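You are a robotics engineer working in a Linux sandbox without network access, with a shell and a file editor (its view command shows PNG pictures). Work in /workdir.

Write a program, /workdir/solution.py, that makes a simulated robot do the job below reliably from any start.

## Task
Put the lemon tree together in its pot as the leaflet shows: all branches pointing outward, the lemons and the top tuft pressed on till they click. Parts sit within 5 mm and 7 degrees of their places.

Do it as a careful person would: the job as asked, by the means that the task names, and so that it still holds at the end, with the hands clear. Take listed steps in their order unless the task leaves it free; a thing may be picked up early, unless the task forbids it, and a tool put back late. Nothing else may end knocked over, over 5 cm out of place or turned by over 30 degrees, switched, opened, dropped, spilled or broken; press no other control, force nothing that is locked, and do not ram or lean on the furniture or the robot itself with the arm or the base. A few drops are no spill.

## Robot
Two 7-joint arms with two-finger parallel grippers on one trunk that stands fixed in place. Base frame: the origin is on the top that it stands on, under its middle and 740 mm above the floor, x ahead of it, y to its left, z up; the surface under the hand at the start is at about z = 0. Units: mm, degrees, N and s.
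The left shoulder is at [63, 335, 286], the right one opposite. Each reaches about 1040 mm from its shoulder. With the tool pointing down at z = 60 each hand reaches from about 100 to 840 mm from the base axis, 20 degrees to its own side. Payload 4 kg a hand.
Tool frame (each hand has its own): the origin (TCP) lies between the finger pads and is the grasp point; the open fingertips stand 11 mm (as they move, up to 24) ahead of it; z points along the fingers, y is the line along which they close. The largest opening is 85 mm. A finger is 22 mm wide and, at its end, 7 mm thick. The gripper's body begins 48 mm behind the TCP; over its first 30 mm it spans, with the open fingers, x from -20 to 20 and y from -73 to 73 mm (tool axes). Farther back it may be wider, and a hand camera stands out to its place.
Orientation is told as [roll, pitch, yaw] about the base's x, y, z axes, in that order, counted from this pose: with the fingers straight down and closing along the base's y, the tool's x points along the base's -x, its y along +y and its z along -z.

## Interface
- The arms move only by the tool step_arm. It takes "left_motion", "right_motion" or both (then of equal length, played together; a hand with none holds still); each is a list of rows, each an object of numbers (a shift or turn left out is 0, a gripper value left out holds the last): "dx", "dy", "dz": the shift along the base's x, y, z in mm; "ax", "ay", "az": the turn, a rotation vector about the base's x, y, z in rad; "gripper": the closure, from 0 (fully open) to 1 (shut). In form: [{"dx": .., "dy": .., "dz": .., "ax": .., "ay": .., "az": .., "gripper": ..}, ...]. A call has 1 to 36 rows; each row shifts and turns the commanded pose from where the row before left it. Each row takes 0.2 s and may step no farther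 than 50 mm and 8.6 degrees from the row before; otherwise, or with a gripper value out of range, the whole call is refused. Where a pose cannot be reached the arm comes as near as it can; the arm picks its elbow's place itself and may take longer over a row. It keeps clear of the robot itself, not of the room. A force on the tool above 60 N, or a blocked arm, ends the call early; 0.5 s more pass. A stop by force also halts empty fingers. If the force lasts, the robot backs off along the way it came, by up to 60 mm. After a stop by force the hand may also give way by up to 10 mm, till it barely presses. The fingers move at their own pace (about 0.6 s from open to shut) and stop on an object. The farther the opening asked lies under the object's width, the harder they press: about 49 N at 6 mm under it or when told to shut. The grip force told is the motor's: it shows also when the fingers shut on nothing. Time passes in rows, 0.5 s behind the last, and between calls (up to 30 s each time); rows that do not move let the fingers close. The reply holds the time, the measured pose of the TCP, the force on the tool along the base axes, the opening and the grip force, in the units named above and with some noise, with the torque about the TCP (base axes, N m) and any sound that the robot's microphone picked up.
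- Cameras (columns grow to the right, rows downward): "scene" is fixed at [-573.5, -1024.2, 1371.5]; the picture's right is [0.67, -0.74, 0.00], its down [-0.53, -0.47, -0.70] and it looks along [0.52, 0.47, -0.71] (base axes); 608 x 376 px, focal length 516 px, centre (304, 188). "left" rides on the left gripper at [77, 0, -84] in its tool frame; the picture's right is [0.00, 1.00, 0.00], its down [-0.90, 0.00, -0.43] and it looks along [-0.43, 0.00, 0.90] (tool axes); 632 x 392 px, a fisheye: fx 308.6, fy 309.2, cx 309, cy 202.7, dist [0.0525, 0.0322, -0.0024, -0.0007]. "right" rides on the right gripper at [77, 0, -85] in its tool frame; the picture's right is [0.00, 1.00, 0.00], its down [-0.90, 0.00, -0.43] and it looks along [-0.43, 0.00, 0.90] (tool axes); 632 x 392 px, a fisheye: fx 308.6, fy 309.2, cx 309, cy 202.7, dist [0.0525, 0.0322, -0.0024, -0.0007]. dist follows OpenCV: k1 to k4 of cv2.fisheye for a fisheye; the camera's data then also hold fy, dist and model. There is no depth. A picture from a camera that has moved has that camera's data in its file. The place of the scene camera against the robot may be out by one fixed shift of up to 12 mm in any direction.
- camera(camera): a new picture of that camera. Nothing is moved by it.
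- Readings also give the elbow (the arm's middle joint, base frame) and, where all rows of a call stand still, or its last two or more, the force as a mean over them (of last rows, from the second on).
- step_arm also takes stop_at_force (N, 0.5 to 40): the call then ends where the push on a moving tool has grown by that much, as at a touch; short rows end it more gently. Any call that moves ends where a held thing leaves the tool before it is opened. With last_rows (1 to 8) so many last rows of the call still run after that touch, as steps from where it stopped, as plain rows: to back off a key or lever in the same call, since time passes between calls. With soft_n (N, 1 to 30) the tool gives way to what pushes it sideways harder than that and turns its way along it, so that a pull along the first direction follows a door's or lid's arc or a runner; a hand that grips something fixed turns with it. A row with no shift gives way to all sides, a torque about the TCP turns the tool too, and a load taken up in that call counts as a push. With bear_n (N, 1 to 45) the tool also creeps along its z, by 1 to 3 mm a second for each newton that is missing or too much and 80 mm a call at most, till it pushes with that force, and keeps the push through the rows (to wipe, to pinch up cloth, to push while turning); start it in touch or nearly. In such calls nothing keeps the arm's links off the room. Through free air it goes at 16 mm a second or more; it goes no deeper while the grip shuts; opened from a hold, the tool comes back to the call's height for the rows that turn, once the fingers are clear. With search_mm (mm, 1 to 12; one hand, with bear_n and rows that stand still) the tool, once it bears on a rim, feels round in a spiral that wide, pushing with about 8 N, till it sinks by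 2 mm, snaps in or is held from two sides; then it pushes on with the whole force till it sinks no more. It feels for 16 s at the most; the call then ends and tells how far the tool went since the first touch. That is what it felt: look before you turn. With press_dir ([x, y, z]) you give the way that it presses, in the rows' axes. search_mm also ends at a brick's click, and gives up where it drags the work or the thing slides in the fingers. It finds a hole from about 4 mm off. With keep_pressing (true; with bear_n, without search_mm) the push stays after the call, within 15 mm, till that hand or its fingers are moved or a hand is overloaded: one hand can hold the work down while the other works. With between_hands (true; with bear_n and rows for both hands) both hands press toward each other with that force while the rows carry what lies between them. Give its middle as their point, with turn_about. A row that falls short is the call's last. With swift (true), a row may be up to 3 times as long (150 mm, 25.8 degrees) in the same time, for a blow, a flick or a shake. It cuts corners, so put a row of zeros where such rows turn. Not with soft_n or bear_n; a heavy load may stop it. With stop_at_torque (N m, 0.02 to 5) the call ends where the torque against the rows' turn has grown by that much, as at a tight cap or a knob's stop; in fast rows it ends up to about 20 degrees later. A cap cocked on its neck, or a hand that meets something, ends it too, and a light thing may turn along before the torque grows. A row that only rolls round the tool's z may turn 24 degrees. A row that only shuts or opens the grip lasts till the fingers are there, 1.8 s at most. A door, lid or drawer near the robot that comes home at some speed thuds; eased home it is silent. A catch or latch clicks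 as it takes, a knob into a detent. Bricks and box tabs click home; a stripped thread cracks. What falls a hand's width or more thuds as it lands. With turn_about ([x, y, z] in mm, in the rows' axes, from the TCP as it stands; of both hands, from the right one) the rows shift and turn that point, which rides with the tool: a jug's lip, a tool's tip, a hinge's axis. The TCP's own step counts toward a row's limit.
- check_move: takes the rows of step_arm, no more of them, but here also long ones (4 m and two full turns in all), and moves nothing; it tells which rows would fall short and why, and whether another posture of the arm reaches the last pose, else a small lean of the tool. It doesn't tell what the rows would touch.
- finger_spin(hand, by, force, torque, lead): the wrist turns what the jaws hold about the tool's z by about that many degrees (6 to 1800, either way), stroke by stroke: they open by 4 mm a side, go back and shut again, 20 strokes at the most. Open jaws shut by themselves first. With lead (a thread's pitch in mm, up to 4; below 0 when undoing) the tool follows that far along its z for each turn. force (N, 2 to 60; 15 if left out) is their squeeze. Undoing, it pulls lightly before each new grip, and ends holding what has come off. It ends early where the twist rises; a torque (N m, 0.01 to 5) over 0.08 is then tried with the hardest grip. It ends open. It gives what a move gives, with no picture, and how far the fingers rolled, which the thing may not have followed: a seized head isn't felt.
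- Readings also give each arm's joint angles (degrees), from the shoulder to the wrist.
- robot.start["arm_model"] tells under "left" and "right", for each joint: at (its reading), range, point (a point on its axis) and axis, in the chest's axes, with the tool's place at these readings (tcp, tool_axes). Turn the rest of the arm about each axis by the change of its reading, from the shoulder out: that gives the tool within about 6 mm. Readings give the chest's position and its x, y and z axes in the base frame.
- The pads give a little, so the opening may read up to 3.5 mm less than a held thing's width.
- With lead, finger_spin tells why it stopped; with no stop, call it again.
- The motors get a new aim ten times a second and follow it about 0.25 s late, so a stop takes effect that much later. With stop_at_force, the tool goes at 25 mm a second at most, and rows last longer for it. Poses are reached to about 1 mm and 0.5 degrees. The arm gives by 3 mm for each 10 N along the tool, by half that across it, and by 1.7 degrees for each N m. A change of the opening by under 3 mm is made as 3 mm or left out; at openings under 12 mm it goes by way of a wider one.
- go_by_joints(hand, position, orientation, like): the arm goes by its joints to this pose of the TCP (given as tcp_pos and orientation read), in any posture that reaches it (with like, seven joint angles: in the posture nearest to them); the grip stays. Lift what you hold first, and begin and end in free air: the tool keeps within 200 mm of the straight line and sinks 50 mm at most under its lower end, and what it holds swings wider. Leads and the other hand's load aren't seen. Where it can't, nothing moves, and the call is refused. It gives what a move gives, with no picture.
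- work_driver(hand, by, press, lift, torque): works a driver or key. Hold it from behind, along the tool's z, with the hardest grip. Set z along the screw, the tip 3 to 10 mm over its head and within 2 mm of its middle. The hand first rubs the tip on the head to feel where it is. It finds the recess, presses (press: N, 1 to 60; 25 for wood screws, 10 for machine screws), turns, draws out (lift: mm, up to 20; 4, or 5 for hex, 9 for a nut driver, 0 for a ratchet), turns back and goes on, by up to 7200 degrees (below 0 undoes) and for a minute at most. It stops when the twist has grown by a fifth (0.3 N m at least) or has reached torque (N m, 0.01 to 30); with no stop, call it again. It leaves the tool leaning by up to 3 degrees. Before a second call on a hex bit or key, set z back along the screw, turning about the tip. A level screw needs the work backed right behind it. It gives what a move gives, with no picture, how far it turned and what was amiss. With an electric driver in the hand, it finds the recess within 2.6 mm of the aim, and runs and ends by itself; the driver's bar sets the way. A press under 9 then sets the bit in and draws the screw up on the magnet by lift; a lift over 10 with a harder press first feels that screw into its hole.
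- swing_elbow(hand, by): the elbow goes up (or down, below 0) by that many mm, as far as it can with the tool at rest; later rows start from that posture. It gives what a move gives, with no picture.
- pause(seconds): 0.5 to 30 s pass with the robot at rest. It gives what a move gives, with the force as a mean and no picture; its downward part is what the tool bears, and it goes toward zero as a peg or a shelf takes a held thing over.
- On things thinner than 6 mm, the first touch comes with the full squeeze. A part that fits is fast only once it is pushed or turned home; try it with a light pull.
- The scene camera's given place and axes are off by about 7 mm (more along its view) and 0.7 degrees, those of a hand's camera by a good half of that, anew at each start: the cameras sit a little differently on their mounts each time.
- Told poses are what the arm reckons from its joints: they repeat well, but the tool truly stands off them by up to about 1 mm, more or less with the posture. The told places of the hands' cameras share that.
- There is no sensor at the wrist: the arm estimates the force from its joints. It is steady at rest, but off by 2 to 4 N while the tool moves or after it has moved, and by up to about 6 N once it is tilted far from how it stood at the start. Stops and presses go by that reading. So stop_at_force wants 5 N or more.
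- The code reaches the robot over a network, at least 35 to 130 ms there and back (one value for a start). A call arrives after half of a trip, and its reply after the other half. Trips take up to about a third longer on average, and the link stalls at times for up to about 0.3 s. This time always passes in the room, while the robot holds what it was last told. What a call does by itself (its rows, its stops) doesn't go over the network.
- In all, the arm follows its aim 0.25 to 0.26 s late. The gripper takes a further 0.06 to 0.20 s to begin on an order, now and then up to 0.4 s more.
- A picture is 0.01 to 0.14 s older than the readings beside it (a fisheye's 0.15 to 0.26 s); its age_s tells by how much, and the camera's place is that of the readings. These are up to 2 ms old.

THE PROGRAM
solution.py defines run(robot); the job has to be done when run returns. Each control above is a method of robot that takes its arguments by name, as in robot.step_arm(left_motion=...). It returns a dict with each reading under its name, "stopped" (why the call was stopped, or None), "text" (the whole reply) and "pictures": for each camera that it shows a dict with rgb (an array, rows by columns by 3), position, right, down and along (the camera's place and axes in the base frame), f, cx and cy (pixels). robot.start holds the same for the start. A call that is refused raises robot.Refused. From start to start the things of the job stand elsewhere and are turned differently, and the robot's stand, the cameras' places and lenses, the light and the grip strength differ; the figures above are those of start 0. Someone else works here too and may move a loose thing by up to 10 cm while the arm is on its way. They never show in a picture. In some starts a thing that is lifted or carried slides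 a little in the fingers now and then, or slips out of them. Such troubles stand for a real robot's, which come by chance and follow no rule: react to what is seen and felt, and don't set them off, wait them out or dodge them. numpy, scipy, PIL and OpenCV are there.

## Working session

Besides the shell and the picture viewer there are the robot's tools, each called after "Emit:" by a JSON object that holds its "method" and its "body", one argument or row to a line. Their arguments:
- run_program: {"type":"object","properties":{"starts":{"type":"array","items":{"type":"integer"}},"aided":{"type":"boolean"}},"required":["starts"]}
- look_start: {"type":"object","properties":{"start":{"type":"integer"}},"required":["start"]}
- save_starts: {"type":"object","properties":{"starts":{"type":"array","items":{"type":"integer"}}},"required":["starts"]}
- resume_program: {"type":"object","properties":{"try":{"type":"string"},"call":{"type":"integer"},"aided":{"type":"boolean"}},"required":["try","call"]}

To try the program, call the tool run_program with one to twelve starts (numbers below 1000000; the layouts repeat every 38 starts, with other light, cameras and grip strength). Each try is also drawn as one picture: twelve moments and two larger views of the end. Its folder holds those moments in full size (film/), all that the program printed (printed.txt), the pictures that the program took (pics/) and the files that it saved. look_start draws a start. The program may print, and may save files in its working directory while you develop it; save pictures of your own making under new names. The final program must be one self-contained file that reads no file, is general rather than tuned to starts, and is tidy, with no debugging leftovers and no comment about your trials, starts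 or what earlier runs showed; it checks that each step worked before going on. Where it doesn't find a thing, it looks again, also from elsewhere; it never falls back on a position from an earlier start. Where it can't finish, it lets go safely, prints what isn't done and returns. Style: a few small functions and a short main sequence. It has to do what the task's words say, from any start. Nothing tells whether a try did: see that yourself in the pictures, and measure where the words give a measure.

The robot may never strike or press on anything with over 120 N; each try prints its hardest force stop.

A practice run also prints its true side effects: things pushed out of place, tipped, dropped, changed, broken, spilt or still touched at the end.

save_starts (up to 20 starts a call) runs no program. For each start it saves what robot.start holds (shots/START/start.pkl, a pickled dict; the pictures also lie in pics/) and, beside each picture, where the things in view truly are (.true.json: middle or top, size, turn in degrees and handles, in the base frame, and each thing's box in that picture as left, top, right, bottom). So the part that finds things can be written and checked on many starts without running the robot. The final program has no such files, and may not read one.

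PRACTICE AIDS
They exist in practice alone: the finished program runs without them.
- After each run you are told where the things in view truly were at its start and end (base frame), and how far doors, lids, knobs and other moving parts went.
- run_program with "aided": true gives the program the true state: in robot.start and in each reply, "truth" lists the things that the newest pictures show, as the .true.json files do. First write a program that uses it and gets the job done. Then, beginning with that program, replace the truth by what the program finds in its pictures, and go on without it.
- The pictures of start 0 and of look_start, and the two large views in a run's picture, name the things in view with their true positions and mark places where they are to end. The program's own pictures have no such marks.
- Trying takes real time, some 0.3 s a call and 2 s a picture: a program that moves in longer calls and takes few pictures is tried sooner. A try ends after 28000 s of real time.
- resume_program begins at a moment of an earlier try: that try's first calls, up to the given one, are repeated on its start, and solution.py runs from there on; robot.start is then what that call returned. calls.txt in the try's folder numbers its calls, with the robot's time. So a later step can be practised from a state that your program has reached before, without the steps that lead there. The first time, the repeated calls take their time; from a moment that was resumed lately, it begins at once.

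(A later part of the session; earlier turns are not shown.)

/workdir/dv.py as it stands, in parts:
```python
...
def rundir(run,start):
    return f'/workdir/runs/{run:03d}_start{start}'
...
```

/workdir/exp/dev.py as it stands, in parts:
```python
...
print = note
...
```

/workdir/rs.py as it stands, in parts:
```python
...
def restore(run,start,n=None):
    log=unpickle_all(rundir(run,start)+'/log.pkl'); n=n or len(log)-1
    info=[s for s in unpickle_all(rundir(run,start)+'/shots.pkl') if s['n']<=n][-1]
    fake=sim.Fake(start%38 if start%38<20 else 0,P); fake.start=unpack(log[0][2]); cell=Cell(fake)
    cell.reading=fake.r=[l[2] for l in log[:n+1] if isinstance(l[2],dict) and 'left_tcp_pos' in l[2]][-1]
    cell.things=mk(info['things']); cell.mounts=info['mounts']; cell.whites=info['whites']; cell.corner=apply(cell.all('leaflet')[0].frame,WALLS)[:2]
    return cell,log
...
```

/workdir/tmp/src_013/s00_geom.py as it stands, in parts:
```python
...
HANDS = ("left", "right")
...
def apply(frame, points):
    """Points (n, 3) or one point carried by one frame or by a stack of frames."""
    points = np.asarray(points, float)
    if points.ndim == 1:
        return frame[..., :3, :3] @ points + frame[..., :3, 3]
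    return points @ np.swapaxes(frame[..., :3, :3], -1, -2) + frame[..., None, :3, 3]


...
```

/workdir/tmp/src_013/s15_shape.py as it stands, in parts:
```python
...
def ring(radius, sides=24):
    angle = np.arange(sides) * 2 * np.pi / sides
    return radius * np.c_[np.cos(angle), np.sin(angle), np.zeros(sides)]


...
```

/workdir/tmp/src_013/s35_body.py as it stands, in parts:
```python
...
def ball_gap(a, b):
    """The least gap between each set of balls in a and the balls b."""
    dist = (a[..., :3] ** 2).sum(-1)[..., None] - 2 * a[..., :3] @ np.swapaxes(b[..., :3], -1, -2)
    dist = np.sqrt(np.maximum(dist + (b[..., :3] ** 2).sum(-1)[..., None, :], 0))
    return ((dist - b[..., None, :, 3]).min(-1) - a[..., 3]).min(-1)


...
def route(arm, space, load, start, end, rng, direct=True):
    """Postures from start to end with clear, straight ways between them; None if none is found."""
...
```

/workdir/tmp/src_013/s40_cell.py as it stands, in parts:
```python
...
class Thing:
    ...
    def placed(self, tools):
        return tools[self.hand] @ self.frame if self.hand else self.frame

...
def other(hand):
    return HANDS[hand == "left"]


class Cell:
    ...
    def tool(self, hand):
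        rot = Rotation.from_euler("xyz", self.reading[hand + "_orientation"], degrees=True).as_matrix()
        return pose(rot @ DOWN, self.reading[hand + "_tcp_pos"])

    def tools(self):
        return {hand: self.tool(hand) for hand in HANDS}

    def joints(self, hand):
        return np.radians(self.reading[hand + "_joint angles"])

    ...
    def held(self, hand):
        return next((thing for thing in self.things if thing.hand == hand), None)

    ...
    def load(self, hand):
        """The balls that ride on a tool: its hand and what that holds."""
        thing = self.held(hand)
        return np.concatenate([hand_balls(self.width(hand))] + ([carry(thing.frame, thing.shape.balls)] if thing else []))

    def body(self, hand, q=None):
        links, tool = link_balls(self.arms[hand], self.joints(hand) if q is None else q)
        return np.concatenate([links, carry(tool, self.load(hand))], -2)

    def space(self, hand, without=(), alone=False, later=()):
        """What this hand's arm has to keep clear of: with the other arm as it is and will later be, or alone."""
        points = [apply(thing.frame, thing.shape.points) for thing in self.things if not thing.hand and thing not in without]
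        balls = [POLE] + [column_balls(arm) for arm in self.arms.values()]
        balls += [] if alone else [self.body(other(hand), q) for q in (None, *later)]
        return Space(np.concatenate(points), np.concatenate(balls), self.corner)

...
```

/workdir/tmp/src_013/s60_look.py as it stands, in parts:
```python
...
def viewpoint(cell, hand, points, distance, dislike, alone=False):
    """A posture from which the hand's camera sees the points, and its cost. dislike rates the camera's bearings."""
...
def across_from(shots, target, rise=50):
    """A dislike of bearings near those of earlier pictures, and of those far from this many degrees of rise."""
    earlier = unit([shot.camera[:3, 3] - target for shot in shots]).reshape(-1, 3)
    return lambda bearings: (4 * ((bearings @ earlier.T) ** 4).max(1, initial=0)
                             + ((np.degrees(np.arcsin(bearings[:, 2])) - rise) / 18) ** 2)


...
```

View /workdir/v/a.png

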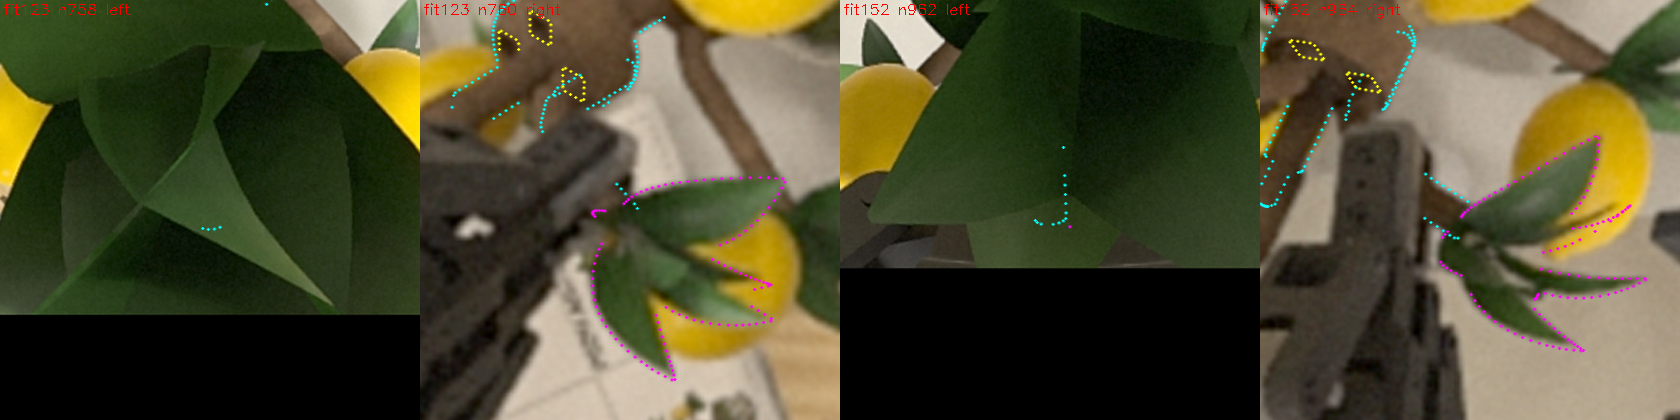

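```bash
cd /workdir && grep -n -B16 -A24 "does not show" runs/013_start52/notes.txt | cut -c1-200 | head -70; echo; grep -n -B14 -A12 "slipped out" runs/013_start56/notes.txt | cut -c1-200; grep -n -B6 -A8 "sits False" runs/013_start56/notes.txt | cut -c1-200
```

```text
180-[655 t=1167 r=1641 c=255]   fit102 follow_tree lemon 0.6mm 0.4d ag=0.86/0.80
181-[655 t=1167 r=1642 c=255]   fit103 relate thin trunk 1.5mm 1.1d ag=0.80/0.84 thick trunk 0.5mm 0.4d ag=1.00/0.48
182-[655 t=1167 r=1642 c=255]  sits True [0.5 0.8 0.8] 1.0d truth d=[ 0.  -0.6 -0.7] tilt 0/1
183-[655 t=1167 r=1642 c=255] == fetch tuft
184-[661 t=1177 r=1651 c=257]   fit104 measure tuft 0.2mm 0.1d ag=0.85/0.93
185-[661 t=1177 r=1651 c=257]  inspected tuft [ 490. -350.   75.] truth d=[ 0.2 -0.4  0.1] tilt 0/0
186-[666 t=1184 r=1657 c=258]   fit105 measure tuft 0.1mm 0.0d ag=0.86/0.93/0.84
187-[671 t=1191 r=1661 c=258]  held right cost 2.2 w 15.8->15.6 tool tilt 30 skew 45 grip 45.2
188-[674 t=1195 r=1666 c=258]   fit106 in hand 0.5mm 0.2d ag=0.43 0.43
189-[678 t=1202 r=1676 c=259]   fit107 in hand 2.6mm 4.3d ag=0.72 0.35/0.90
190-[678 t=1202 r=1676 c=259] -- mount right cost 0.1 tool tilt 32
191-[682 t=1213 r=1721 c=277]   NO OBSERVER
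192-[682 t=1213 r=1721 c=277]   fit108 follow_tree lemon 1.4mm 0.6d ag=0.98
193-[682 t=1213 r=1721 c=277]   fit109 in hand 1.0mm 2.2d ag=0.41 0.41
194-[682 t=1213 r=1740 c=289]   NO OBSERVER
195-[682 t=1213 r=1741 c=289]   fit110 in hand 0.2mm 0.6d ag=0.40 0.40
196:[684 t=1244 r=1766 c=289] Trying again, as the tuft does not show between the fingers.
197-[684 t=1244 r=1766 c=289] -- mount right cost 0.1 tool tilt 33
198-[687 t=1247 r=1795 c=298]   NO OBSERVER
199-[687 t=1247 r=1796 c=299]   fit111 follow_tree lemon 1.1mm 0.1d ag=0.92
200-[687 t=1247 r=1797 c=299]   fit112 in hand 1.0mm 0.7d ag=0.61 0.61
201-[687 t=1247 r=1797 c=299]   fit113 relate tuft 0.3mm 0.7d ag=0.61 thin trunk 0.4mm 0.5d ag=0.88
202-[692 t=1261 r=1838 c=314]   NO OBSERVER
203-[692 t=1261 r=1838 c=314]   fit114 relate tuft 0.4mm 0.6d ag=0.00/0.28 thin trunk 0.5mm 0.2d ag=0.00/0.96
204-[692 t=1261 r=1839 c=315]   fit115 in hand 9.6mm 9.6d ag=0.45 0.00/0.45
205-[692 t=1261 r=1854 c=326]   NO OBSERVER
206-[692 t=1261 r=1855 c=327]   fit116 in hand 0.6mm 1.0d ag=0.38 0.00/0.38
207:[694 t=1292 r=1882 c=327] Trying again, as the tuft does not show between the fingers.
208-[694 t=1292 r=1882 c=327] -- mount right cost 0.3 tool tilt 42
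209-[704 t=1329 r=1954 c=339]   fit117 follow_tree lemon 1.9mm 0.5d ag=0.93/0.81
210-[704 t=1329 r=1956 c=340]   fit118 in hand 10.1mm 9.8d ag=0.73 0.65/0.78
211-[704 t=1329 r=1956 c=340]   fit119 relate tuft 0.2mm 0.7d ag=0.58/0.76 thin trunk 1.3mm 1.0d ag=0.81/0.87
212-[713 t=1342 r=1973 c=341]   fit120 relate tuft 0.5mm 6.0d ag=0.84/0.70/0.84 thin trunk 0.8mm 0.2d ag=0.89/0.84/0.85
213-[718 t=1345 r=1980 c=341]   fit121 relate tuft 0.1mm 0.2d ag=0.83/0.85/0.74 thin trunk 0.2mm 0.2d ag=0.86/0.85/0.83
214-[718 t=1345 r=1980 c=341]  aimed off [ 0.4  0.2 25.1] tilt 0.3 F [-0.5  0.8 -1.2] w 15.6 truth d=[ 0.2 -0.  -0.5] tilt 0/0
215-[725 t=1352 r=1993 c=341]   fit122 relate tuft 0.4mm 1.1d ag=0.78/0.67 thin trunk 0.6mm 0.5d ag=0.73/0.69
216-[725 t=1352 r=1993 c=341]  lowered off [0.2 0.6 0.7] tilt 1.2 F [-0.5  0.   5.2] w 15.6 truth d=[-0.1 -1.1  0.2] tilt 0/1
217-[733 t=1361 r=2011 c=341]  pressed True peak 31 off [ 0.6  1.4 -0.5] tilt 1.1 F [1.2 1.1 1.4] w 15.6 truth d=[ 0.1 -1.   0.3] tilt 1/1
218-[741 t=1369 r=2022 c=342]   fit123 follow_tree lemon 1.0mm 0.7d ag=0.99/0.85
219-[741 t=1369 r=2022 c=342]   fit124 relate tuft 0.3mm 1.9d ag=0.77/0.87 thin trunk 0.6mm 0.8d ag=0.74/0.70
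220-[741 t=1369 r=2022 c=342]  sits True [ 0.2  0.1 -0.4] 0.9d truth d=[ 0.  -0.7 -0.2] tilt 0/0
221-[741 t=1369 r=2022 c=342] == fetch sprig
222-[750 t=1393 r=2064 c=351]   fit125 measure sprig 1.6mm 0.3d ag=0.98/0.88
223-[750 t=1393 r=2064 c=351]  inspected sprig [ 703. -290.   32.] truth d=[ 2.  -1.1 -0.3] tilt 20/20
224-[755 t=1402 r=2072 c=352]   fit126 measure sprig 0.2mm 0.0d ag=0.97/0.88/0.95
225-[758 t=1406 r=2075 c=352]  held right cost 0.2 w 9.5->7.5 tool tilt 36 skew 0 grip 44.4
226-[761 t=1410 r=2081 c=352]   fit127 in hand 0.2mm 0.3d ag=0.86 0.86
227-[761 t=1410 r=2081 c=352] -- mount right cost 0.0 tool tilt 16
228-[768 t=1424 r=2104 c=355]   fit128 follow_tree lemon 0.2mm 0.2d ag=0.70/1.00
229-[768 t=1424 r=2109 c=356]   fit129 in hand 1.0mm 1.0d ag=0.79 0.80/0.79
230-[768 t=1424 r=2110 c=356]   fit130 relate sprig 0.9mm 0.4d ag=0.83/0.78 thin trunk 0.5mm 0.2d ag=0.76/0.76
231-[778 t=1444 r=2141 c=359]   fit131 relate sprig 0.5mm 0.3d ag=0.71/1.00/0.61 thin trunk 0.4mm 0.5d ag=0.70/0.65/0.80

208-[740 t=1197 r=1655 c=242]   fit114 relate tuft 0.2mm 0.3d ag=0.59/0.44 thin trunk 0.2mm 0.3d ag=0.80/0.88
209-[740 t=1197 r=1655 c=242]  lowered off [-0.1  0.7  0.7] tilt 0.4 F [1.7 0.  1.7] w 15.7 truth d=[ 0.6  1.3 -0.4] tilt 1/0
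210-[745 t=1202 r=1664 c=242]  pressed True peak 23 off [0.4 0.6 0.1] tilt 0.2 F [ 1.5  0.3 -0.4] w 15.7 truth d=[ 1.3  1.2 -0.8] tilt 0/0
211-[753 t=1209 r=1672 c=242]   fit115 follow_tree lemon 1.4mm 0.5d ag=0.69/0.99
212-[753 t=1209 r=1673 c=242]   fit116 relate tuft 0.4mm 1.6d ag=0.87/0.86 thin trunk 0.6mm 0.9d ag=0.80/0.80
213-[753 t=1209 r=1673 c=242]  sits True [-0.1  0.3 -0.4] 0.2d truth d=[ 0.5  1.  -0.4] tilt 0/0
214-[753 t=1209 r=1673 c=242] == fetch sprig
215-[761 t=1232 r=1713 c=253]   fit117 measure sprig 1.4mm 0.1d ag=0.97/0.97
216-[761 t=1232 r=1713 c=253]  inspected sprig [592. 199.  33.] truth d=[ 2.9  1.1 -0.6] tilt 20/20
217-[767 t=1248 r=1724 c=255]   fit118 measure sprig 0.5mm 0.0d ag=0.98/0.98/0.96
218-[770 t=1252 r=1727 c=255]  held right cost 0.2 w 9.5->7.6 tool tilt 36 skew 0 grip 39.8
219-[773 t=1256 r=1733 c=255]   fit119 in hand 0.5mm 0.9d ag=0.94 0.94
220-[773 t=1256 r=1733 c=255] -- mount right cost 0.0 tool tilt 16
221-[774 t=1259 r=1739 c=256]   stopped go_by_joints stopped (right hand): the held thing left the tool; the commanded pose is now the measured one
222:[774 t=1259 r=1739 c=256] Trying again, as the sprig slipped out.
223-[774 t=1259 r=1739 c=256] -- search near sprig [573. 170. 192.]
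224-[789 t=1287 r=1759 c=258]  unseen []
225-[789 t=1287 r=1759 c=258] == fetch sprig
226-[796 t=1310 r=1806 c=271]   fit120 measure sprig 0.7mm 0.3d ag=0.98/0.90
227-[796 t=1310 r=1806 c=271]  inspected sprig [ 474. -142.   32.] truth d=[-1.3  0.6 -0.2] tilt 20/20
228-[802 t=1326 r=1826 c=276]   fit121 measure sprig 0.6mm 0.2d ag=0.97/0.90/0.94
229-[805 t=1330 r=1829 c=276]  held right cost 1.1 w 9.5->7.6 tool tilt 44 skew 0 grip 39.3
230-[808 t=1334 r=1833 c=276]   fit122 in hand 2.2mm 1.2d ag=0.98 0.98
231-[808 t=1334 r=1833 c=276] -- mount right cost 0.2 tool tilt 23
232-[812 t=1345 r=1845 c=278] REFUSED go_by_joints it found no way there; nothing moved
233-[816 t=1350 r=1868 c=287]   NO OBSERVER
234-[816 t=1350 r=1868 c=287]   fit123 follow_tree lemon 1.7mm 0.8d ag=0.97
238-[821 t=1364 r=1903 c=299]   fit126 relate sprig 1.4mm 0.7d ag=0.00/0.95 thin trunk 0.0mm 0.0d ag=0.00/0.00
239-[821 t=1364 r=1903 c=299]  aimed off [ 0.7  0.5 30. ] tilt 0.6 F [-1.2 -0.6 -0.5] w 7.6 truth d=[1.2 0.3 0. ] tilt 1/1
240-[828 t=1381 r=1925 c=299]   fit127 relate sprig 1.3mm 0.6d ag=0.00/0.90 thin trunk 0.0mm 0.0d ag=0.00/0.00
241-[828 t=1381 r=1925 c=299]  lowered off [-0.4 -1.  -0.2] tilt 0.9 F [-3.2 -0.8  4.4] w 7.6 truth d=[ 1.7  0.1 -0.8] tilt 0/0
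242-[836 t=1389 r=1935 c=299]   fit128 follow_tree lemon 0.4mm 0.4d ag=0.00/0.89
243-[836 t=1389 r=1935 c=299]   fit129 relate sprig 5.5mm 3.5d ag=0.00/0.39 thin trunk 0.8mm 1.3d ag=0.00/0.72
244:[836 t=1389 r=1935 c=299]  sits False [ 2.5 -5.  -0.9] 1.0d truth d=[-0.5 -0.6 -2.9] tilt 4/1
245-[844 t=1400 r=1947 c=301]   fit130 follow_tree lemon 3.5mm 2.4d ag=0.77/1.00
246-[844 t=1400 r=1947 c=301]   fit131 relate sprig 1.4mm 1.0d ag=0.89/0.81 thin trunk 1.8mm 1.3d ag=0.70/0.76
247-[844 t=1400 r=1947 c=301]  sits True [-0.4 -0.9  0.4] 1.8d truth d=[ 1.7 -0.3 -0.7] tilt 4/4
248-[844 t=1400 r=1947 c=301] == fetch sprig
249-[853 t=1423 r=1970 c=307]   fit132 measure sprig 1.0mm 0.8d ag=0.98/0.87
250-[853 t=1423 r=1970 c=307]  inspected sprig [ 151. -128.   33.] truth d=[-0.2 -1.1 -0.4] tilt 20/21
251-[858 t=1436 r=1981 c=309]   fit133 measure sprig 0.4mm 0.1d ag=0.97/0.88/0.92
252-[863 t=1442 r=1986 c=309]  held left cost 1.1 w 9.5->7.6 tool tilt 25 skew 0 grip 39.6
```

```bash
cd /workdir && cat rs.py; cat src/s35_body.py; grep -c "NO OBSERVER" runs/013_*/notes.txt; ls t4*.py t5*.py; head -30 t51.py
```

```text
"""offline restore of a Cell at the end (or at call n) of a run"""
from vf import *
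import s65_plan as P, sim, time
from s65_plan import *
def restore(run,start,n=None):
    log=unpickle_all(rundir(run,start)+'/log.pkl'); n=n or len(log)-1
    info=[s for s in unpickle_all(rundir(run,start)+'/shots.pkl') if s['n']<=n][-1]
    fake=sim.Fake(start%38 if start%38<20 else 0,P); fake.start=unpack(log[0][2]); cell=Cell(fake)
    cell.reading=fake.r=[l[2] for l in log[:n+1] if isinstance(l[2],dict) and 'left_tcp_pos' in l[2]][-1]
    cell.things=mk(info['things']); cell.mounts=info['mounts']; cell.whites=info['whites']; cell.corner=apply(cell.all('leaflet')[0].frame,WALLS)[:2]
    return cell,log
def draw(cell,extra=(),out='/workdir/v/a.png',at=(350,0,150),span=550):
    ims=[]
    B=np.concatenate([POLE]+[column_balls(a) for a in cell.arms.values()]+[cell.body(h) for h in HANDS])
    for u,v in (((0,-1,0),(-1,0,0)),((0,-1,0),(0,0,-1)),((1,0,0),(0,0,-1))):
        im=np.full((560,560,3),255,np.uint8); s=280/span; f=lambda p:(np.stack([(p-at)@u,(p-at)@v],-1)*s+280).astype(int)
        for t in cell.things:
            if not t.hand:
                p=f(apply(t.frame,t.shape.points)); p=p[((p>=0)&(p<560)).all(1)]; im[p[:,1],p[:,0]]=(0,130,0)
        for balls,c in [(B,(0,0,255))]+[(e,(255,0,0)) for e in extra]:
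            for b,p in zip(balls,f(balls[:,:3])): cv2.circle(im,tuple(map(int,p)),max(1,int(b[3]*s)),c,1)
        ims.append(im)
    grid(ims,3,out)
def restore_state(run,start,n):
    cell,log=restore(run,start,n)
    S=[s for s in unpickle_all(rundir(run,start)+'/states.pkl') if s['n']<=n][-1]
    cell.things=[Thing(r['kind'],r['frame']) for r in S['rows']]
    for t,r in zip(cell.things,S['rows']): t.__dict__.update(r,shape=t.shape,seat=r['seat'] and Goal(cell.things[r['seat'][0]],r['seat'][1],0))
    return cell,log
from s30_parts import *


# ---------------------------------------------------------------- the robot's body, as balls (x, y, z, radius)

CAMERA = frame_from([-0.431, 0, 0.902], [-0.902, 0, -0.431], [77, 0, -84.5])


def chain_of_balls(a, b, radius, count, offsets=((0, 0, 0),)):
    centres = (np.linspace(a, b, count)[:, None] + np.array(offsets)).reshape(-1, 3)
    return np.c_[centres, np.full(len(centres), radius)]


def knuckle_angle(width):
    return np.arccos((width / 2 - 4.9) / 57.15)


def finger_tip(width):
    """How far the fingertips stand ahead of the TCP at this opening."""
    return 57.15 * np.sin(knuckle_angle(width)) - 32


def finger_balls(width):
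    tip, side, crank = finger_tip(width), width / 2, knuckle_angle(width) - np.radians(56)
    pivot = np.array([0, side + 7.8, tip - 45.3])
    elbow, lever = pivot + (0, 18, -5.5), (0, 30.6 + 31.8 * np.cos(crank), 31.8 * np.sin(crank) - 83.4)
    finger = np.concatenate([
        chain_of_balls((0, side + 3.5, tip - 3.2), (0, side + 3.5, tip - 34), 3.6, 7, np.outer([-7.7, -2.6, 2.6, 7.7], X)),
        chain_of_balls((0, side + 7.5, tip - 11), (0, side + 7.5, tip - 38), 5.5, 5, np.outer([-4, 4], X)),
        chain_of_balls(pivot, elbow, 7.5, 3, np.outer([-7, 7], X)),
        chain_of_balls(elbow, lever, 8, 6, np.outer([-7, 7], X)),
        chain_of_balls(pivot, (0, 12.7, -77.4), 7, 7, np.outer([-13, 0, 13], X))])
    return np.r_[finger, finger * [1, -1, 1, 1]]


PALM = np.concatenate([
    chain_of_balls((0, -11, -64), (0, 11, -64), 16, 2), chain_of_balls((0, -42, -84), (0, 42, -84), 15, 5),
    np.c_[ring(26, 8) - 112 * Z, np.full(8, 14)], chain_of_balls((0, 0, -135), (0, 0, -195), 41, 3),
    chain_of_balls((-42, 0, -94), (-42, 0, -108), 21, 2), chain_of_balls((58, -28, -152), (58, 28, -152), 21, 3),
    chain_of_balls((45, 0, -118), (62, 0, -110), 9, 2), [[81, 0, -97, 21]]])
POLE = np.concatenate([chain_of_balls((-70, 0, 60), (0, 0, 50), 48, 3), chain_of_balls((15, 0, 110), (65, 0, 120), 35, 3),
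                       chain_of_balls((0, 0, 140), (-184, 0, 741), 30, 18), chain_of_balls((-184, 0, 760), (-110, 0, 850), 60, 3)])


def hand_balls(width):
    return np.r_[finger_balls(width), PALM]


def carry(frame, balls):
    centres = apply(frame, balls[:, :3])
    return np.concatenate([centres, np.broadcast_to(balls[:, 3:], centres.shape[:-1] + (1,))], -1)


def link_balls(arm, q):
    """Balls along the upper arm (6), the forearm (6) and the wrist (2)."""
    points, _, tool = arm.chain(q)
    shoulder, elbow, wrist = (points[..., i, None, :] for i in (1, 3, 5))
    centres = np.concatenate([shoulder + np.r_[0.2, np.linspace(0.42, 1, 5)][:, None] * (elbow - shoulder),
                              elbow + np.linspace(0.17, 1, 6)[:, None] * (wrist - elbow),
                              apply(tool, np.outer([-270, -230], Z))], -2)
    radii = np.broadcast_to(np.repeat([62.0, 54, 47], [6, 6, 2])[:, None], centres.shape[:-1] + (1,))
    return np.concatenate([centres, radii], -1), tool


def column_balls(arm):
    return chain_of_balls(arm.shoulder * [1, 1, 0.03], arm.shoulder, 53, 9)


def robot_balls(arms, states):
    """The whole robot, given each hand's joint angles and opening."""
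    balls = [POLE]
    for hand, (q, width) in states.items():
        links, tool = link_balls(arms[hand], q)
        balls += [column_balls(arms[hand]), links, carry(tool, hand_balls(width))]
    return np.concatenate(balls)


def ball_gap(a, b):
    """The least gap between each set of balls in a and the balls b."""
    dist = (a[..., :3] ** 2).sum(-1)[..., None] - 2 * a[..., :3] @ np.swapaxes(b[..., :3], -1, -2)
    dist = np.sqrt(np.maximum(dist + (b[..., :3] ** 2).sum(-1)[..., None, :], 0))
    return ((dist - b[..., None, :, 3]).min(-1) - a[..., 3]).min(-1)


class Space:
    """What a moving arm has to keep clear of: the table, the walls, things and the rest of the robot."""

    def __init__(self, points, balls, corner):
        fine = balls[:, 3] < 10
        self.tree, self.fingers = cKDTree(points, balanced_tree=False), cKDTree(balls[fine, :3])
        self.balls, self.coarse, self.corner = balls, balls[~fine], corner

    def gap(self, balls, limit=40):
        """The least gap around each set of balls, up to the limit."""
        if balls[..., 0].size > 20000:
            return np.concatenate([self.gap(half, limit) for half in np.array_split(balls, 2)])
        centres, radii = balls[..., :3], balls[..., 3]
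        free = np.minimum(centres[..., 2] + 1.5, (self.corner - centres[..., :2]).min(-1))
        for group, bound in ((radii <= 16, 16), (radii > 16, 62)):
            for tree, room in ((self.tree, 0), (self.fingers, ROBOT_ROOM + 7)):
                near = tree.query(centres[group], distance_upper_bound=bound + limit + room)[0]
                free[group] = np.minimum(free[group], near - room)
        return np.minimum((free - radii).min(-1), np.minimum(ball_gap(balls, self.coarse) - ROBOT_ROOM, limit))

    def link_gap(self, arm, q, limit=40):
        return self.gap(link_balls(arm, q)[0][..., 1:, :], limit)

    def arm_gap(self, arm, q, load, limit=40):
        """The least gap around an arm in these postures, with these balls riding on its tool."""
        links, tool = link_balls(arm, q)
        riding = carry(tool, load)
        around = self.gap(np.concatenate([links[..., 1:, :], riding], -2), limit)
        return np.minimum(around, ball_gap(riding, links[..., :6, :]))


ROBOT_ROOM = 12


# ---------------------------------------------------------------- choosing postures and ways

SWIVELS = np.arange(-75, 76, 15)


def posture_costs(arm, tools, q_now=None):
    """The postures that about reach these tool poses, and what each costs (inf if it is of no use)."""
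    q = arm.postures(tools, SWIVELS)
    degrees = np.degrees(np.nan_to_num(q))
    room = np.minimum(arm.margin(q), np.minimum(abs(degrees[..., 5]), degrees[..., 3] - 10))
    cost = (np.tile(SWIVELS, 4) / 45) ** 2 + (np.maximum(0, 25 - room) / 8) ** 2 + 2.0 * (degrees[..., 1] < -25)
    cost += 1.5 * (degrees[..., 5] < 0)
    if q_now is not None:
        cost += abs(degrees - np.degrees(q_now)).max(-1) / 50 + 1.5 * (degrees[..., 5] * q_now[5] < 0)
    return q, np.where(room > 8, cost, np.inf)


def clear_posture(arm, space, tools, q_now=None):
    """Postures along a short row of tool poses that keep the links clear, and their cost; or None."""
    q, cost = (v[0] for v in posture_costs(arm, tools[:1], q_now))
    order = np.argsort(cost)[:min(10, np.isfinite(cost).sum())]
    if not len(order):
        return None
    rows, good = [q[order]], np.ones(len(order), bool)
    for tool in tools:
        row, miss = arm.polish(rows[-1], tool, 4)
        good &= (miss < 0.5) & (arm.margin(row) > 5) & (abs(row[:, 5]) > 0.1) & (row[:, 3] > 0.25)
        good &= space.link_gap(arm, row, 20) > 12
        rows.append(row)
    return (np.array(rows[1:])[:, np.argmax(good)], cost[order][np.argmax(good)]) if good.any() else None


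def sweep(a, b, step=0.035):
    return np.linspace(a, b, int(abs(b - a).max() / step) + 2)


def route(arm, space, load, start, end, rng, direct=True):
    """Postures from start to end with clear, straight ways between them; None if none is found."""
    ends = np.array([start, end])
    end_gaps = space.arm_gap(arm, ends, load)

    def blocked(a, b):
        way = sweep(a, b)
        need = np.minimum(25, (end_gaps - 2 + 50 * abs(way[:, None] - ends).max(-1)).min(-1))
        return any((space.arm_gap(arm, way[k::4], load, 26) < need[k::4]).any() for k in (2, 0, 1, 3) if k < len(way))

    if direct and not blocked(start, end):
        return [start, end]
    share = np.clip(rng.uniform(-0.3, 1.3, (500, 1)), 0, 1)
    nodes = start + share * (end - start) + rng.normal(size=(500, 7)) * rng.uniform(0.08, 0.7, (500, 1))
    back, up = rng.uniform(0, 220, (2, 30, 1, 1))
    drawn_back = arm.polish(ends + np.zeros((30, 1, 1)), shift(up * Z) @ arm.chain(ends)[2] @ shift(-back * Z))[0]
    nodes = np.r_[drawn_back.reshape(-1, 7), nodes]
    nodes = nodes[arm.margin(nodes) > 10]
    nodes = np.r_[ends, nodes[space.arm_gap(arm, nodes, load) > 34][:180]]
    cost = abs(nodes[:, None] - nodes).max(-1) + 0.3 * np.linalg.norm(nodes[:, None] - nodes, axis=-1) + 0.3
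    cost[0, 1] = cost[1, 0] = np.inf
    passed = {}
    for _ in range(400):
        before = csgraph.dijkstra(cost, indices=1, return_predecessors=True)[1]
        path = [0]
        while path[-1] > 1 or len(path) == 1:
            path.append(before[path[-1]])
        if path[-1] < 0:
            break
        for a, b in zip(path, path[1:]):
            if (a, b) not in passed:
                passed[a, b] = not blocked(nodes[a], nodes[b])
            if not passed[a, b]:
                cost[a, b] = cost[b, a] = np.inf
                break
        else:
            return list(nodes[path])
    return None


def legs(arm, a, b):
    """The way from a to b, cut into pieces on which the tool keeps near its straight line."""
    places = arm.chain(np.linspace(a, b, 15))[2][:, :3, 3]
    bow = np.linalg.norm(places - np.linspace(places[0], places[-1], 15), axis=1).max()
    if bow < 130 and places[:, 2].min() > places[[0, -1], 2].min() - 25:
        return [b]
    return legs(arm, a, (a + b) / 2) + legs(arm, (a + b) / 2, b)
runs/013_start12/notes.txt:2
runs/013_start15/notes.txt:2
runs/013_start17/notes.txt:4
runs/013_start19/notes.txt:5
runs/013_start47/notes.txt:0
runs/013_start48/notes.txt:2
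runs/013_start52/notes.txt:6
runs/013_start56/notes.txt:2
runs/013_start6/notes.txt:7
runs/013_start92/notes.txt:0
t4.py
t40.py
t41.py
t42.py
t43.py
t44.py
t45.py
t46.py
t47.py
t48.py
t49.py
t5.py
t50.py
t51.py
from rs import *
np.set_printoptions(precision=2,suppress=True)
cell,log=restore_state(12,6,973); t=time.time()
P_=Passing(Placing(cell,cell.loose('sprig')[0],seats(cell,cell.loose('sprig')[0]),2.5))
for h in HANDS:
    print(h,len(P_.takes[h]))
    for tk in P_.takes[h]: print('  ',round(float(tk.cost),1),tk.grasp[:3,3].round(),tk.grasp[:3,2],tk.grasp[:3,1],tk.width)
for need in (2.5,.3):
    p=pick_for_seat(cell,cell.loose('sprig'),need); print(p and (p.cost,p.hand,p.width,p.grasp),time.time()-t)
```

```bash
cd /workdir && export OMP_NUM_THREADS=1 OPENBLAS_NUM_THREADS=1 && cat sim.py && cat > t52.py <<'EOF'
"""why no observer?  t52.py RUN START.."""
from rs import *
import s60_look as L, s40_cell as C, re
np.set_printoptions(precision=1,suppress=True,linewidth=170)
run=int(sys.argv[1])
def state(run,start,n):
    cell,log=restore(run,start,n)
    return cell
for start in map(int,sys.argv[2:]):
    ns=sorted({int(l[1:].split()[0]) for l in open(rundir(run,start)+'/notes.txt') if 'NO OBSERVER' in l})
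    for n in ns:
        cell=state(run,start,n)
        hs=[h for h in HANDS if cell.held(h)]
        if not hs: print(start,n,'nothing held'); continue
        hand=hs[0]; part=cell.held(hand); o=other(hand)
        pts=apply(part.placed(cell.tools()),ring(9,6)-4*Z)
        out=[]
        for far in (165,206,264):
            t=time.time()
            q,c=viewpoint(cell,o,pts,far,across_from([],pts.mean(0),30))
            if q is None: out.append(f'none {time.time()-t:.0f}s'); continue
            near=ball_gap(cell.body(o,q),cell.body(hand))
            way=route(cell.arms[o],cell.space(o),cell.load(o),cell.joints(o),q,cell.rng)
            out.append(f'c={c:.1f} gap={near:.0f} way={way and len(way)} {time.time()-t:.0f}s')
        print(start,n,hand,part.kind,pts.mean(0),'obs at',cell.tool(o)[:3,3],out,flush=True)
EOF
(python3 t52.py 13 52 6 12 > tmp/a.txt 2>&1 &) ; python3 t52.py 13 19 17 56 15 48; sleep 20; cat tmp/a.txt
```

```text
"""dev: kinematic stand-in for the robot, to try planners offline"""
import pickle, numpy as np
class Refused(Exception): pass
class Fake:
    Refused=Refused
    def __init__(s,k,mod):
        import json,glob
        s.m=mod; s.start=pickle.load(open(f'/workdir/shots/{k}/start.pkl','rb'))
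        T={}
        for f in glob.glob(f'/workdir/shots/{k}/pics/*.true.json'):
            for t in json.load(open(f))['things']: T[(t['name'],tuple(t['centre']))]=t
        s.start['truth']=list(T.values()); s.r=dict(s.start); s.r['pictures']={}
        s.arms={h:mod.Arm(s.start['arm_model'][h],s.start['chest position']) for h in mod.HANDS}
    def set(s,h,q):
        m=s.m; T=s.arms[h].chain(q)[2]; s.r=dict(s.r)
        s.r[h+'_joint angles']=np.degrees(q).tolist(); s.r[h+'_tcp_pos']=T[:3,3].tolist()
        s.r[h+'_orientation']=m.Rotation.from_matrix(T[:3,:3]@m.DOWN).as_euler('xyz',degrees=True).tolist()
    def go_by_joints(s,hand,position,orientation,like):
        dq=np.abs(np.array(like)-s.r[hand+'_joint angles']).max()
        s.set(hand,np.radians(like)); s.r['t']+=.6+dq/18.5; return s.r
    def pause(s,seconds): s.r=dict(s.r); s.r['t']+=seconds+.5; return s.r
    def camera(s,camera): return dict(pictures={camera:s.start['pictures'][camera]},truth=s.start['truth'])
19 110 left thick trunk [383.5 132.1 116. ] obs at [504.9  18.3 178.5] ['c=3.5 gap=54 way=3 1s', 'c=3.5 gap=44 way=2 1s', 'c=2.3 gap=38 way=2 0s']
19 160 right branch [401.3 130.8 161. ] obs at [396.6 204.2 189.7] ['c=1.7 gap=38 way=2 0s', 'c=1.6 gap=40 way=2 0s', 'c=1.9 gap=63 way=2 0s']
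19 371 left lemon [385.3  43.7 195.6] obs at [278.6  60.1 276. ] ['c=3.0 gap=35 way=3 1s', 'c=2.2 gap=37 way=3 1s', 'c=2.4 gap=66 way=2 0s']
19 542 right lemon [298.9 130.2 225.2] obs at [ 67.4 608.  441.2] ['c=3.3 gap=46 way=2 0s', 'c=2.7 gap=36 way=2 0s', 'c=2.6 gap=38 way=2 0s']
19 547 right lemon [298.5 131.  197. ] obs at [ 67.3 608.1 441.2] ['c=4.9 gap=48 way=2 1s', 'c=2.9 gap=37 way=2 0s', 'c=2.7 gap=37 way=2 0s']
17 224 right branch [440.7  76.9 129.9] obs at [426.8 159.5 170. ] ['c=8.5 gap=67 way=2 1s', 'c=7.7 gap=38 way=3 2s', 'c=7.8 gap=46 way=5 6s']
17 314 right branch [429.5 104.6 160.1] obs at [407.1 281.6 177.4] ['c=3.2 gap=38 way=3 1s', 'c=2.3 gap=47 way=3 1s', 'c=1.4 gap=64 way=2 0s']
17 797 left sprig [452.8 129.5 239.6] obs at [-208.8 -427.2  438. ] ['c=2.9 gap=34 way=None 2s', 'c=2.8 gap=93 way=3 1s', 'c=2.1 gap=89 way=3 1s']
17 860 left sprig [426.5  82.8 228.5] obs at [492.9 -42.2 299.2] ['c=3.3 gap=39 way=3 1s', 'c=1.8 gap=39 way=3 1s', 'c=1.4 gap=57 way=2 0s']
56 816 right sprig [300.4 268.  239.6] obs at [ 70.3 606.3 442.6] ['c=3.4 gap=29 way=None 3s', 'c=3.1 gap=38 way=None 4s', 'c=3.0 gap=64 way=None 3s']
56 821 right sprig [326.5 258.1 228.4] obs at [ 70.3 606.2 442.6] ['c=3.7 gap=35 way=None 4s', 'c=3.0 gap=49 way=None 4s', 'c=2.2 gap=38 way=None 3s']
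15 329 left branch [ 476.5 -203.2  160.2] obs at [ 367.2 -141.9  257. ] ['c=4.5 gap=44 way=3 1s', 'c=2.4 gap=73 way=2 0s', 'c=1.0 gap=25 way=3 0s']
15 561 left lemon [ 398.3 -166.2  196.7] obs at [ 404.5 -280.4  221.5] ['c=3.7 gap=70 way=2 1s', 'c=2.1 gap=68 way=3 1s', 'c=2.3 gap=71 way=2 0s']
48 220 left branch [379.4  46.5 161.6] obs at [455.9 -58.9 229.3] ['c=3.1 gap=55 way=2 1s', 'c=1.5 gap=46 way=2 0s', 'c=0.9 gap=51 way=2 0s']
48 441 left lemon [381.3 149.3 195.4] obs at [439.3  65.3 237.6] ['c=2.2 gap=36 way=2 1s', 'c=1.3 gap=33 way=2 0s', 'c=2.0 gap=53 way=3 1s']
52 212 right branch [457.5 -39.  161. ] obs at [508.2 108.2 216.5] ['c=3.4 gap=39 way=2 0s', 'c=2.2 gap=38 way=2 0s', 'c=1.6 gap=48 way=2 0s']
52 682 right tuft [463.  -53.7 301.6] obs at [ 430.2 -310.2  168.9] ['c=2.3 gap=33 way=None 2s', 'c=3.0 gap=32 way=None 2s', 'c=3.3 gap=36 way=4 1s']
52 687 right tuft [464.  -54.2 301.2] obs at [ 430.3 -310.2  168.9] ['c=4.1 gap=32 way=None 3s', 'c=3.9 gap=35 way=None 4s', 'c=3.7 gap=34 way=4 1s']
52 692 right tuft [461.9 -52.9 270.8] obs at [ 430.3 -310.2  168.9] ['c=4.2 gap=31 way=None 2s', 'c=4.0 gap=41 way=None 5s', 'c=3.6 gap=32 way=4 3s']
6 108 right thick trunk [ 374.  -124.1  115.4] obs at [438.1 -26.9 123.4] ['c=2.7 gap=31 way=None 2s', 'c=2.9 gap=51 way=2 0s', 'c=2.0 gap=75 way=2 0s']
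6 187 left branch [ 391.4 -121.7  161.3] obs at [ 431.1 -203.6  244.8] ['c=2.3 gap=37 way=None 3s', 'c=1.8 gap=33 way=3 0s', 'c=1.8 gap=55 way=2 0s']
6 639 right thin trunk [ 374.8 -124.5  181.8] obs at [451.2  -5.7 210.8] ['c=3.7 gap=31 way=2 1s', 'c=2.5 gap=34 way=3 1s', 'c=2.2 gap=72 way=2 0s']
6 691 right tuft [ 375.1 -124.8  271.2] obs at [436.6 -58.9 269.4] ['c=3.1 gap=44 way=3 1s', 'c=1.8 gap=47 way=3 0s', 'c=2.5 gap=45 way=2 0s']
6 957 left sprig [ 372.5 -132.7  229. ] obs at [ 419.3 -270.2  343.1] ['c=2.8 gap=33 way=3 1s', 'c=2.2 gap=38 way=3 1s', 'c=1.2 gap=33 way=2 0s']
6 989 left sprig [ 366.6 -119.4  198.2] obs at [ 382.6 -170.6  303.8] ['c=7.8 gap=38 way=3 2s', 'c=7.9 gap=37 way=None 6s', 'c=6.8 gap=30 way=None 5s']
6 1073 left sprig [ 370.6 -134.9  230.5] obs at [ 419.9 -268.8  307.7] ['c=2.7 gap=31 way=3 1s', 'c=2.2 gap=40 way=3 1s', 'c=1.8 gap=30 way=3 0s']
12 368 left lemon [ 193.5 -275.3  225. ] obs at [ 286.6 -418.3  441.3] ['c=3.8 gap=26 way=None 4s', 'c=3.1 gap=16 way=None 1s', 'c=4.3 gap=46 way=None 2s']
12 558 left lemon [ 164.2 -155.1  197.7] obs at [ 259.3 -248.7  281.9] ['c=4.8 gap=47 way=3 1s', 'c=3.4 gap=76 way=2 1s', 'c=2.0 gap=70 way=3 1s']
```

```bash
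cd /workdir && for s in 19 17 15 48 6; do echo == $s; grep -B4 "NO OBSERVER" runs/013_start$s/notes.txt | cut -c1-130; done | head -150
```

```text
== 19
[98 t=169 r=275 c=49]   fit5 in hand 1.4mm 0.9d ag=0.94 0.94
[98 t=169 r=275 c=49] -- mount left cost 0.4 tool tilt 46
[105 t=195 r=333 c=60]   fit6 in hand 1.2mm 0.9d ag=0.92 0.90/0.97
[105 t=195 r=333 c=60]   fit7 relate thick trunk 0.8mm 0.3d ag=0.88/0.97 pot 1.2mm 0.1d ag=1.00/0.95
[110 t=201 r=382 c=74]   NO OBSERVER
--
[148 t=275 r=462 c=89] -- mount right cost 0.0 tool tilt 0
[155 t=291 r=481 c=90]   fit15 follow_tree thick trunk 1.4mm 0.4d ag=1.00/0.99
[155 t=291 r=482 c=91]   fit16 in hand 0.8mm 0.3d ag=0.87 0.84/0.88
[155 t=291 r=482 c=91]   fit17 relate branch 0.5mm 0.2d ag=0.84/0.88 thick trunk 0.4mm 0.1d ag=1.00/0.99
[160 t=297 r=516 c=108]   NO OBSERVER
--
[358 t=648 r=884 c=156] -- mount left cost 0.0 tool tilt 2
[366 t=660 r=900 c=158]   fit55 follow_tree thick trunk 1.0mm 0.4d ag=0.68/0.64
[366 t=660 r=901 c=159]   fit56 in hand 1.5mm 0.0d ag=0.68 0.57/1.00
[366 t=660 r=901 c=159]   fit57 relate lemon 0.5mm 0.0d ag=0.59/0.96 branch 0.7mm 0.5d ag=0.84/0.85
[371 t=665 r=928 c=175]   NO OBSERVER
--
[532 t=950 r=1391 c=239]   fit83 measure lemon 0.2mm 5.7d ag=0.90/0.94/0.88
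[535 t=954 r=1394 c=239]  held right cost 0.0 w 44.6->43.2 tool tilt 15 skew 45 grip 40.4
[538 t=958 r=1399 c=239]   fit84 in hand 0.9mm 0.1d ag=0.85 0.85
[538 t=958 r=1400 c=239] -- mount right cost 0.0 tool tilt 14
[542 t=966 r=1441 c=253]   NO OBSERVER
[542 t=966 r=1441 c=253]   fit85 follow_tree lemon 1.4mm 0.6d ag=0.54
[542 t=966 r=1442 c=253]   fit86 in hand 0.4mm 0.0d ag=0.79 0.79
[542 t=966 r=1442 c=254]   fit87 relate lemon 0.1mm 0.1d ag=0.80 branch 1.7mm 1.5d ag=0.82
[547 t=984 r=1497 c=267]   NO OBSERVER
== 17
[209 t=350 r=514 c=76]   fit27 relate branch 0.7mm 0.3d ag=0.76/0.71 thick trunk 0.6mm 0.8d ag=1.00/0.96
[217 t=360 r=525 c=76]   fit28 relate branch 0.9mm 0.4d ag=0.80/0.71/0.71 thick trunk 0.7mm 0.1d ag=0.94/0.99/0.95
[217 t=360 r=525 c=76]  aimed off [-0.1 -0.4 31.3] tilt 0.3 F [-0.7 -1.4 -0.6] w 11.2 truth d=[-0.7  1.9 -1.2] tilt 1/1
[224 t=367 r=534 c=77]   fit29 relate branch 1.1mm 1.3d ag=0.51/0.48 thick trunk 0.5mm 0.6d ag=0.92/0.99
[224 t=367 r=559 c=93]   NO OBSERVER
--
[302 t=486 r=675 c=106] -- mount right cost 0.1 tool tilt 31
[309 t=498 r=689 c=108]   fit46 follow_tree thick trunk 1.8mm 0.7d ag=0.83/0.81
[309 t=498 r=690 c=109]   fit47 in hand 0.8mm 0.3d ag=0.83 0.84/0.80
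[309 t=498 r=690 c=109]   fit48 relate branch 0.5mm 0.0d ag=0.84/0.79 thick trunk 1.1mm 0.8d ag=0.84/0.87
[314 t=504 r=727 c=125]   NO OBSERVER
--
[787 t=1373 r=1985 c=339]   fit126 measure sprig 0.9mm 0.1d ag=0.96/0.85/0.94
[790 t=1377 r=1988 c=339]  held left cost 0.4 w 9.5->7.5 tool tilt 24 skew 0 grip 43.2
[793 t=1380 r=1993 c=339]   fit127 in hand 1.4mm 0.3d ag=0.92 0.92
[793 t=1380 r=1993 c=339] -- mount left cost 0.0 tool tilt 5
[797 t=1394 r=2030 c=348]   NO OBSERVER
--
[848 t=1479 r=2155 c=366] -- mount left cost 0.0 tool tilt 4
[855 t=1496 r=2177 c=369]   fit139 follow_tree lemon 1.5mm 0.4d ag=1.00/0.96
[855 t=1496 r=2180 c=370]   fit140 in hand 1.8mm 0.9d ag=0.84 0.79/0.87
[855 t=1496 r=2180 c=370]   fit141 relate sprig 0.2mm 0.2d ag=0.74/0.85 thin trunk 0.6mm 0.4d ag=0.00/0.64
[860 t=1502 r=2227 c=389]   NO OBSERVER
== 15
[316 t=535 r=660 c=90] -- mount left cost 0.0 tool tilt 16
[324 t=556 r=683 c=93]   fit45 follow_tree branch 0.9mm 0.2d ag=0.87/0.82
[324 t=556 r=686 c=94]   fit46 in hand 0.3mm 2.7d ag=0.88 0.85/0.90
[324 t=556 r=686 c=94]   fit47 relate branch 0.8mm 0.1d ag=0.85/0.86 thick trunk 0.9mm 0.6d ag=0.90/0.83
[329 t=562 r=723 c=108]   NO OBSERVER
--
[549 t=929 r=1164 c=158] -- mount left cost 0.0 tool tilt 1
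[556 t=946 r=1190 c=165]   fit85 follow_tree lemon 1.4mm 0.8d ag=0.67/0.15
[556 t=946 r=1194 c=166]   fit86 in hand 0.9mm 0.0d ag=0.85 0.86/0.83
[556 t=946 r=1195 c=166]   fit87 relate lemon 0.7mm 0.0d ag=0.91/1.00 branch 3.3mm 1.5d ag=0.85/0.86
[561 t=953 r=1270 c=192]   NO OBSERVER
== 48
[208 t=363 r=486 c=78] -- mount left cost 0.0 tool tilt 16
[215 t=381 r=506 c=80]   fit25 follow_tree branch 1.5mm 0.2d ag=0.95/0.76
[215 t=381 r=508 c=81]   fit26 in hand 1.0mm 0.2d ag=0.92 0.93/0.90
[215 t=381 r=508 c=81]   fit27 relate branch 0.7mm 0.1d ag=0.94/0.89 thick trunk 1.3mm 0.4d ag=0.00/0.91
[220 t=387 r=537 c=93]   NO OBSERVER
--
[429 t=746 r=945 c=157] -- mount left cost 0.0 tool tilt 13
[436 t=767 r=973 c=162]   fit65 follow_tree lemon 1.3mm 0.6d ag=0.89/1.00
[436 t=767 r=974 c=163]   fit66 in hand 0.8mm 0.0d ag=0.93 0.90/1.00
[436 t=767 r=974 c=163]   fit67 relate lemon 0.4mm 0.0d ag=0.89/1.00 branch 0.7mm 0.5d ag=0.86/0.70
[441 t=772 r=996 c=175]   NO OBSERVER
== 6
[96 t=164 r=256 c=41]   fit5 in hand 1.1mm 0.3d ag=0.98 0.98
[96 t=164 r=256 c=41] -- mount right cost 0.3 tool tilt 45
[103 t=180 r=278 c=44]   fit6 in hand 1.4mm 0.5d ag=0.97 1.00/0.92
[103 t=180 r=278 c=44]   fit7 relate thick trunk 0.8mm 0.2d ag=1.00/0.89 pot 0.7mm 0.0d ag=0.00/1.00
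[108 t=186 r=291 c=50]   NO OBSERVER
--
[175 t=328 r=450 c=75] -- mount left cost 0.0 tool tilt 15
[182 t=344 r=468 c=77]   fit18 follow_tree thick trunk 1.4mm 0.7d ag=0.00/0.91
[182 t=344 r=471 c=78]   fit19 in hand 0.7mm 2.8d ag=0.86 0.91/0.75
[182 t=344 r=471 c=78]   fit20 relate branch 0.5mm 0.0d ag=0.91/0.74 thick trunk 1.3mm 0.1d ag=0.00/0.92
[187 t=350 r=491 c=85]   NO OBSERVER
--
[625 t=1069 r=1316 c=191] -- mount right cost 0.3 tool tilt 45
[634 t=1090 r=1372 c=198]   fit98 follow_tree lemon 0.8mm 0.3d ag=1.00/1.00
[634 t=1090 r=1388 c=200]   fit99 in hand 0.9mm 0.7d ag=0.93 0.92/0.97
[634 t=1090 r=1389 c=200]   fit100 relate thin trunk 0.5mm 1.5d ag=0.89/0.97 thick trunk 1.2mm 0.9d ag=0.75/0.85
[639 t=1098 r=1437 c=215]   NO OBSERVER
--
[677 t=1171 r=1556 c=226] -- mount right cost 0.1 tool tilt 30
[686 t=1190 r=1588 c=228]   fit109 follow_tree lemon 0.6mm 0.1d ag=0.99/0.96
[686 t=1190 r=1589 c=229]   fit110 in hand 1.3mm 1.1d ag=0.60 0.54/0.80
[686 t=1190 r=1590 c=229]   fit111 relate tuft 0.5mm 1.0d ag=0.56/0.80 thin trunk 0.9mm 0.5d ag=0.92/0.84
[691 t=1195 r=1612 c=239]   NO OBSERVER
--
[942 t=1630 r=2222 c=350] REFUSED go_by_joints it found no way there; nothing moved
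[952 t=1652 r=2250 c=351]   fit148 follow_tree lemon 0.3mm 0.2d ag=0.66/0.46
[952 t=1652 r=2251 c=352]   fit149 in hand 1.5mm 4.6d ag=0.81 0.77/0.82
[952 t=1652 r=2251 c=352]   fit150 relate sprig 0.7mm 0.3d ag=0.68/0.80 thin trunk 0.9mm 0.9d ag=0.12/0.73
[957 t=1658 r=2275 c=360]   NO OBSERVER
--
[973 t=1691 r=2332 c=364]   fit155 relate sprig 0.2mm 0.3d ag=0.66/0.61 thin trunk 0.7mm 0.9d ag=0.85/0.66
[982 t=1705 r=2354 c=366]   fit156 relate sprig 0.7mm 0.6d ag=0.39/0.75/0.58 thin trunk 0.7mm 0.4d ag=0.00/0.65/0.68
[982 t=1705 r=2354 c=366]  aimed off [ 0.3  0.2 30.6] tilt 0.3 F [-0.5  1.  -1.6] w 7.7 truth d=[ 1.   0.5 -1.6] tilt 3/3
[989 t=1712 r=2370 c=366]   fit157 relate sprig 0.8mm 0.9d ag=0.62/0.38 thin trunk 1.0mm 0.6d ag=0.00/0.70
[989 t=1712 r=2381 c=374]   NO OBSERVER
--
[1057 t=1833 r=2558 c=400] -- mount left cost 0.4 tool tilt 12
[1068 t=1859 r=2597 c=404]   fit168 follow_tree lemon 1.5mm 1.2d ag=0.63/0.58
[1068 t=1859 r=2598 c=405]   fit169 in hand 1.4mm 0.2d ag=0.87 0.92/0.78
[1068 t=1859 r=2598 c=406]   fit170 relate sprig 0.3mm 0.0d ag=0.92/0.75 thin trunk 1.5mm 0.2d ag=0.00/0.54
[1073 t=1865 r=2614 c=413]   NO OBSERVER
```

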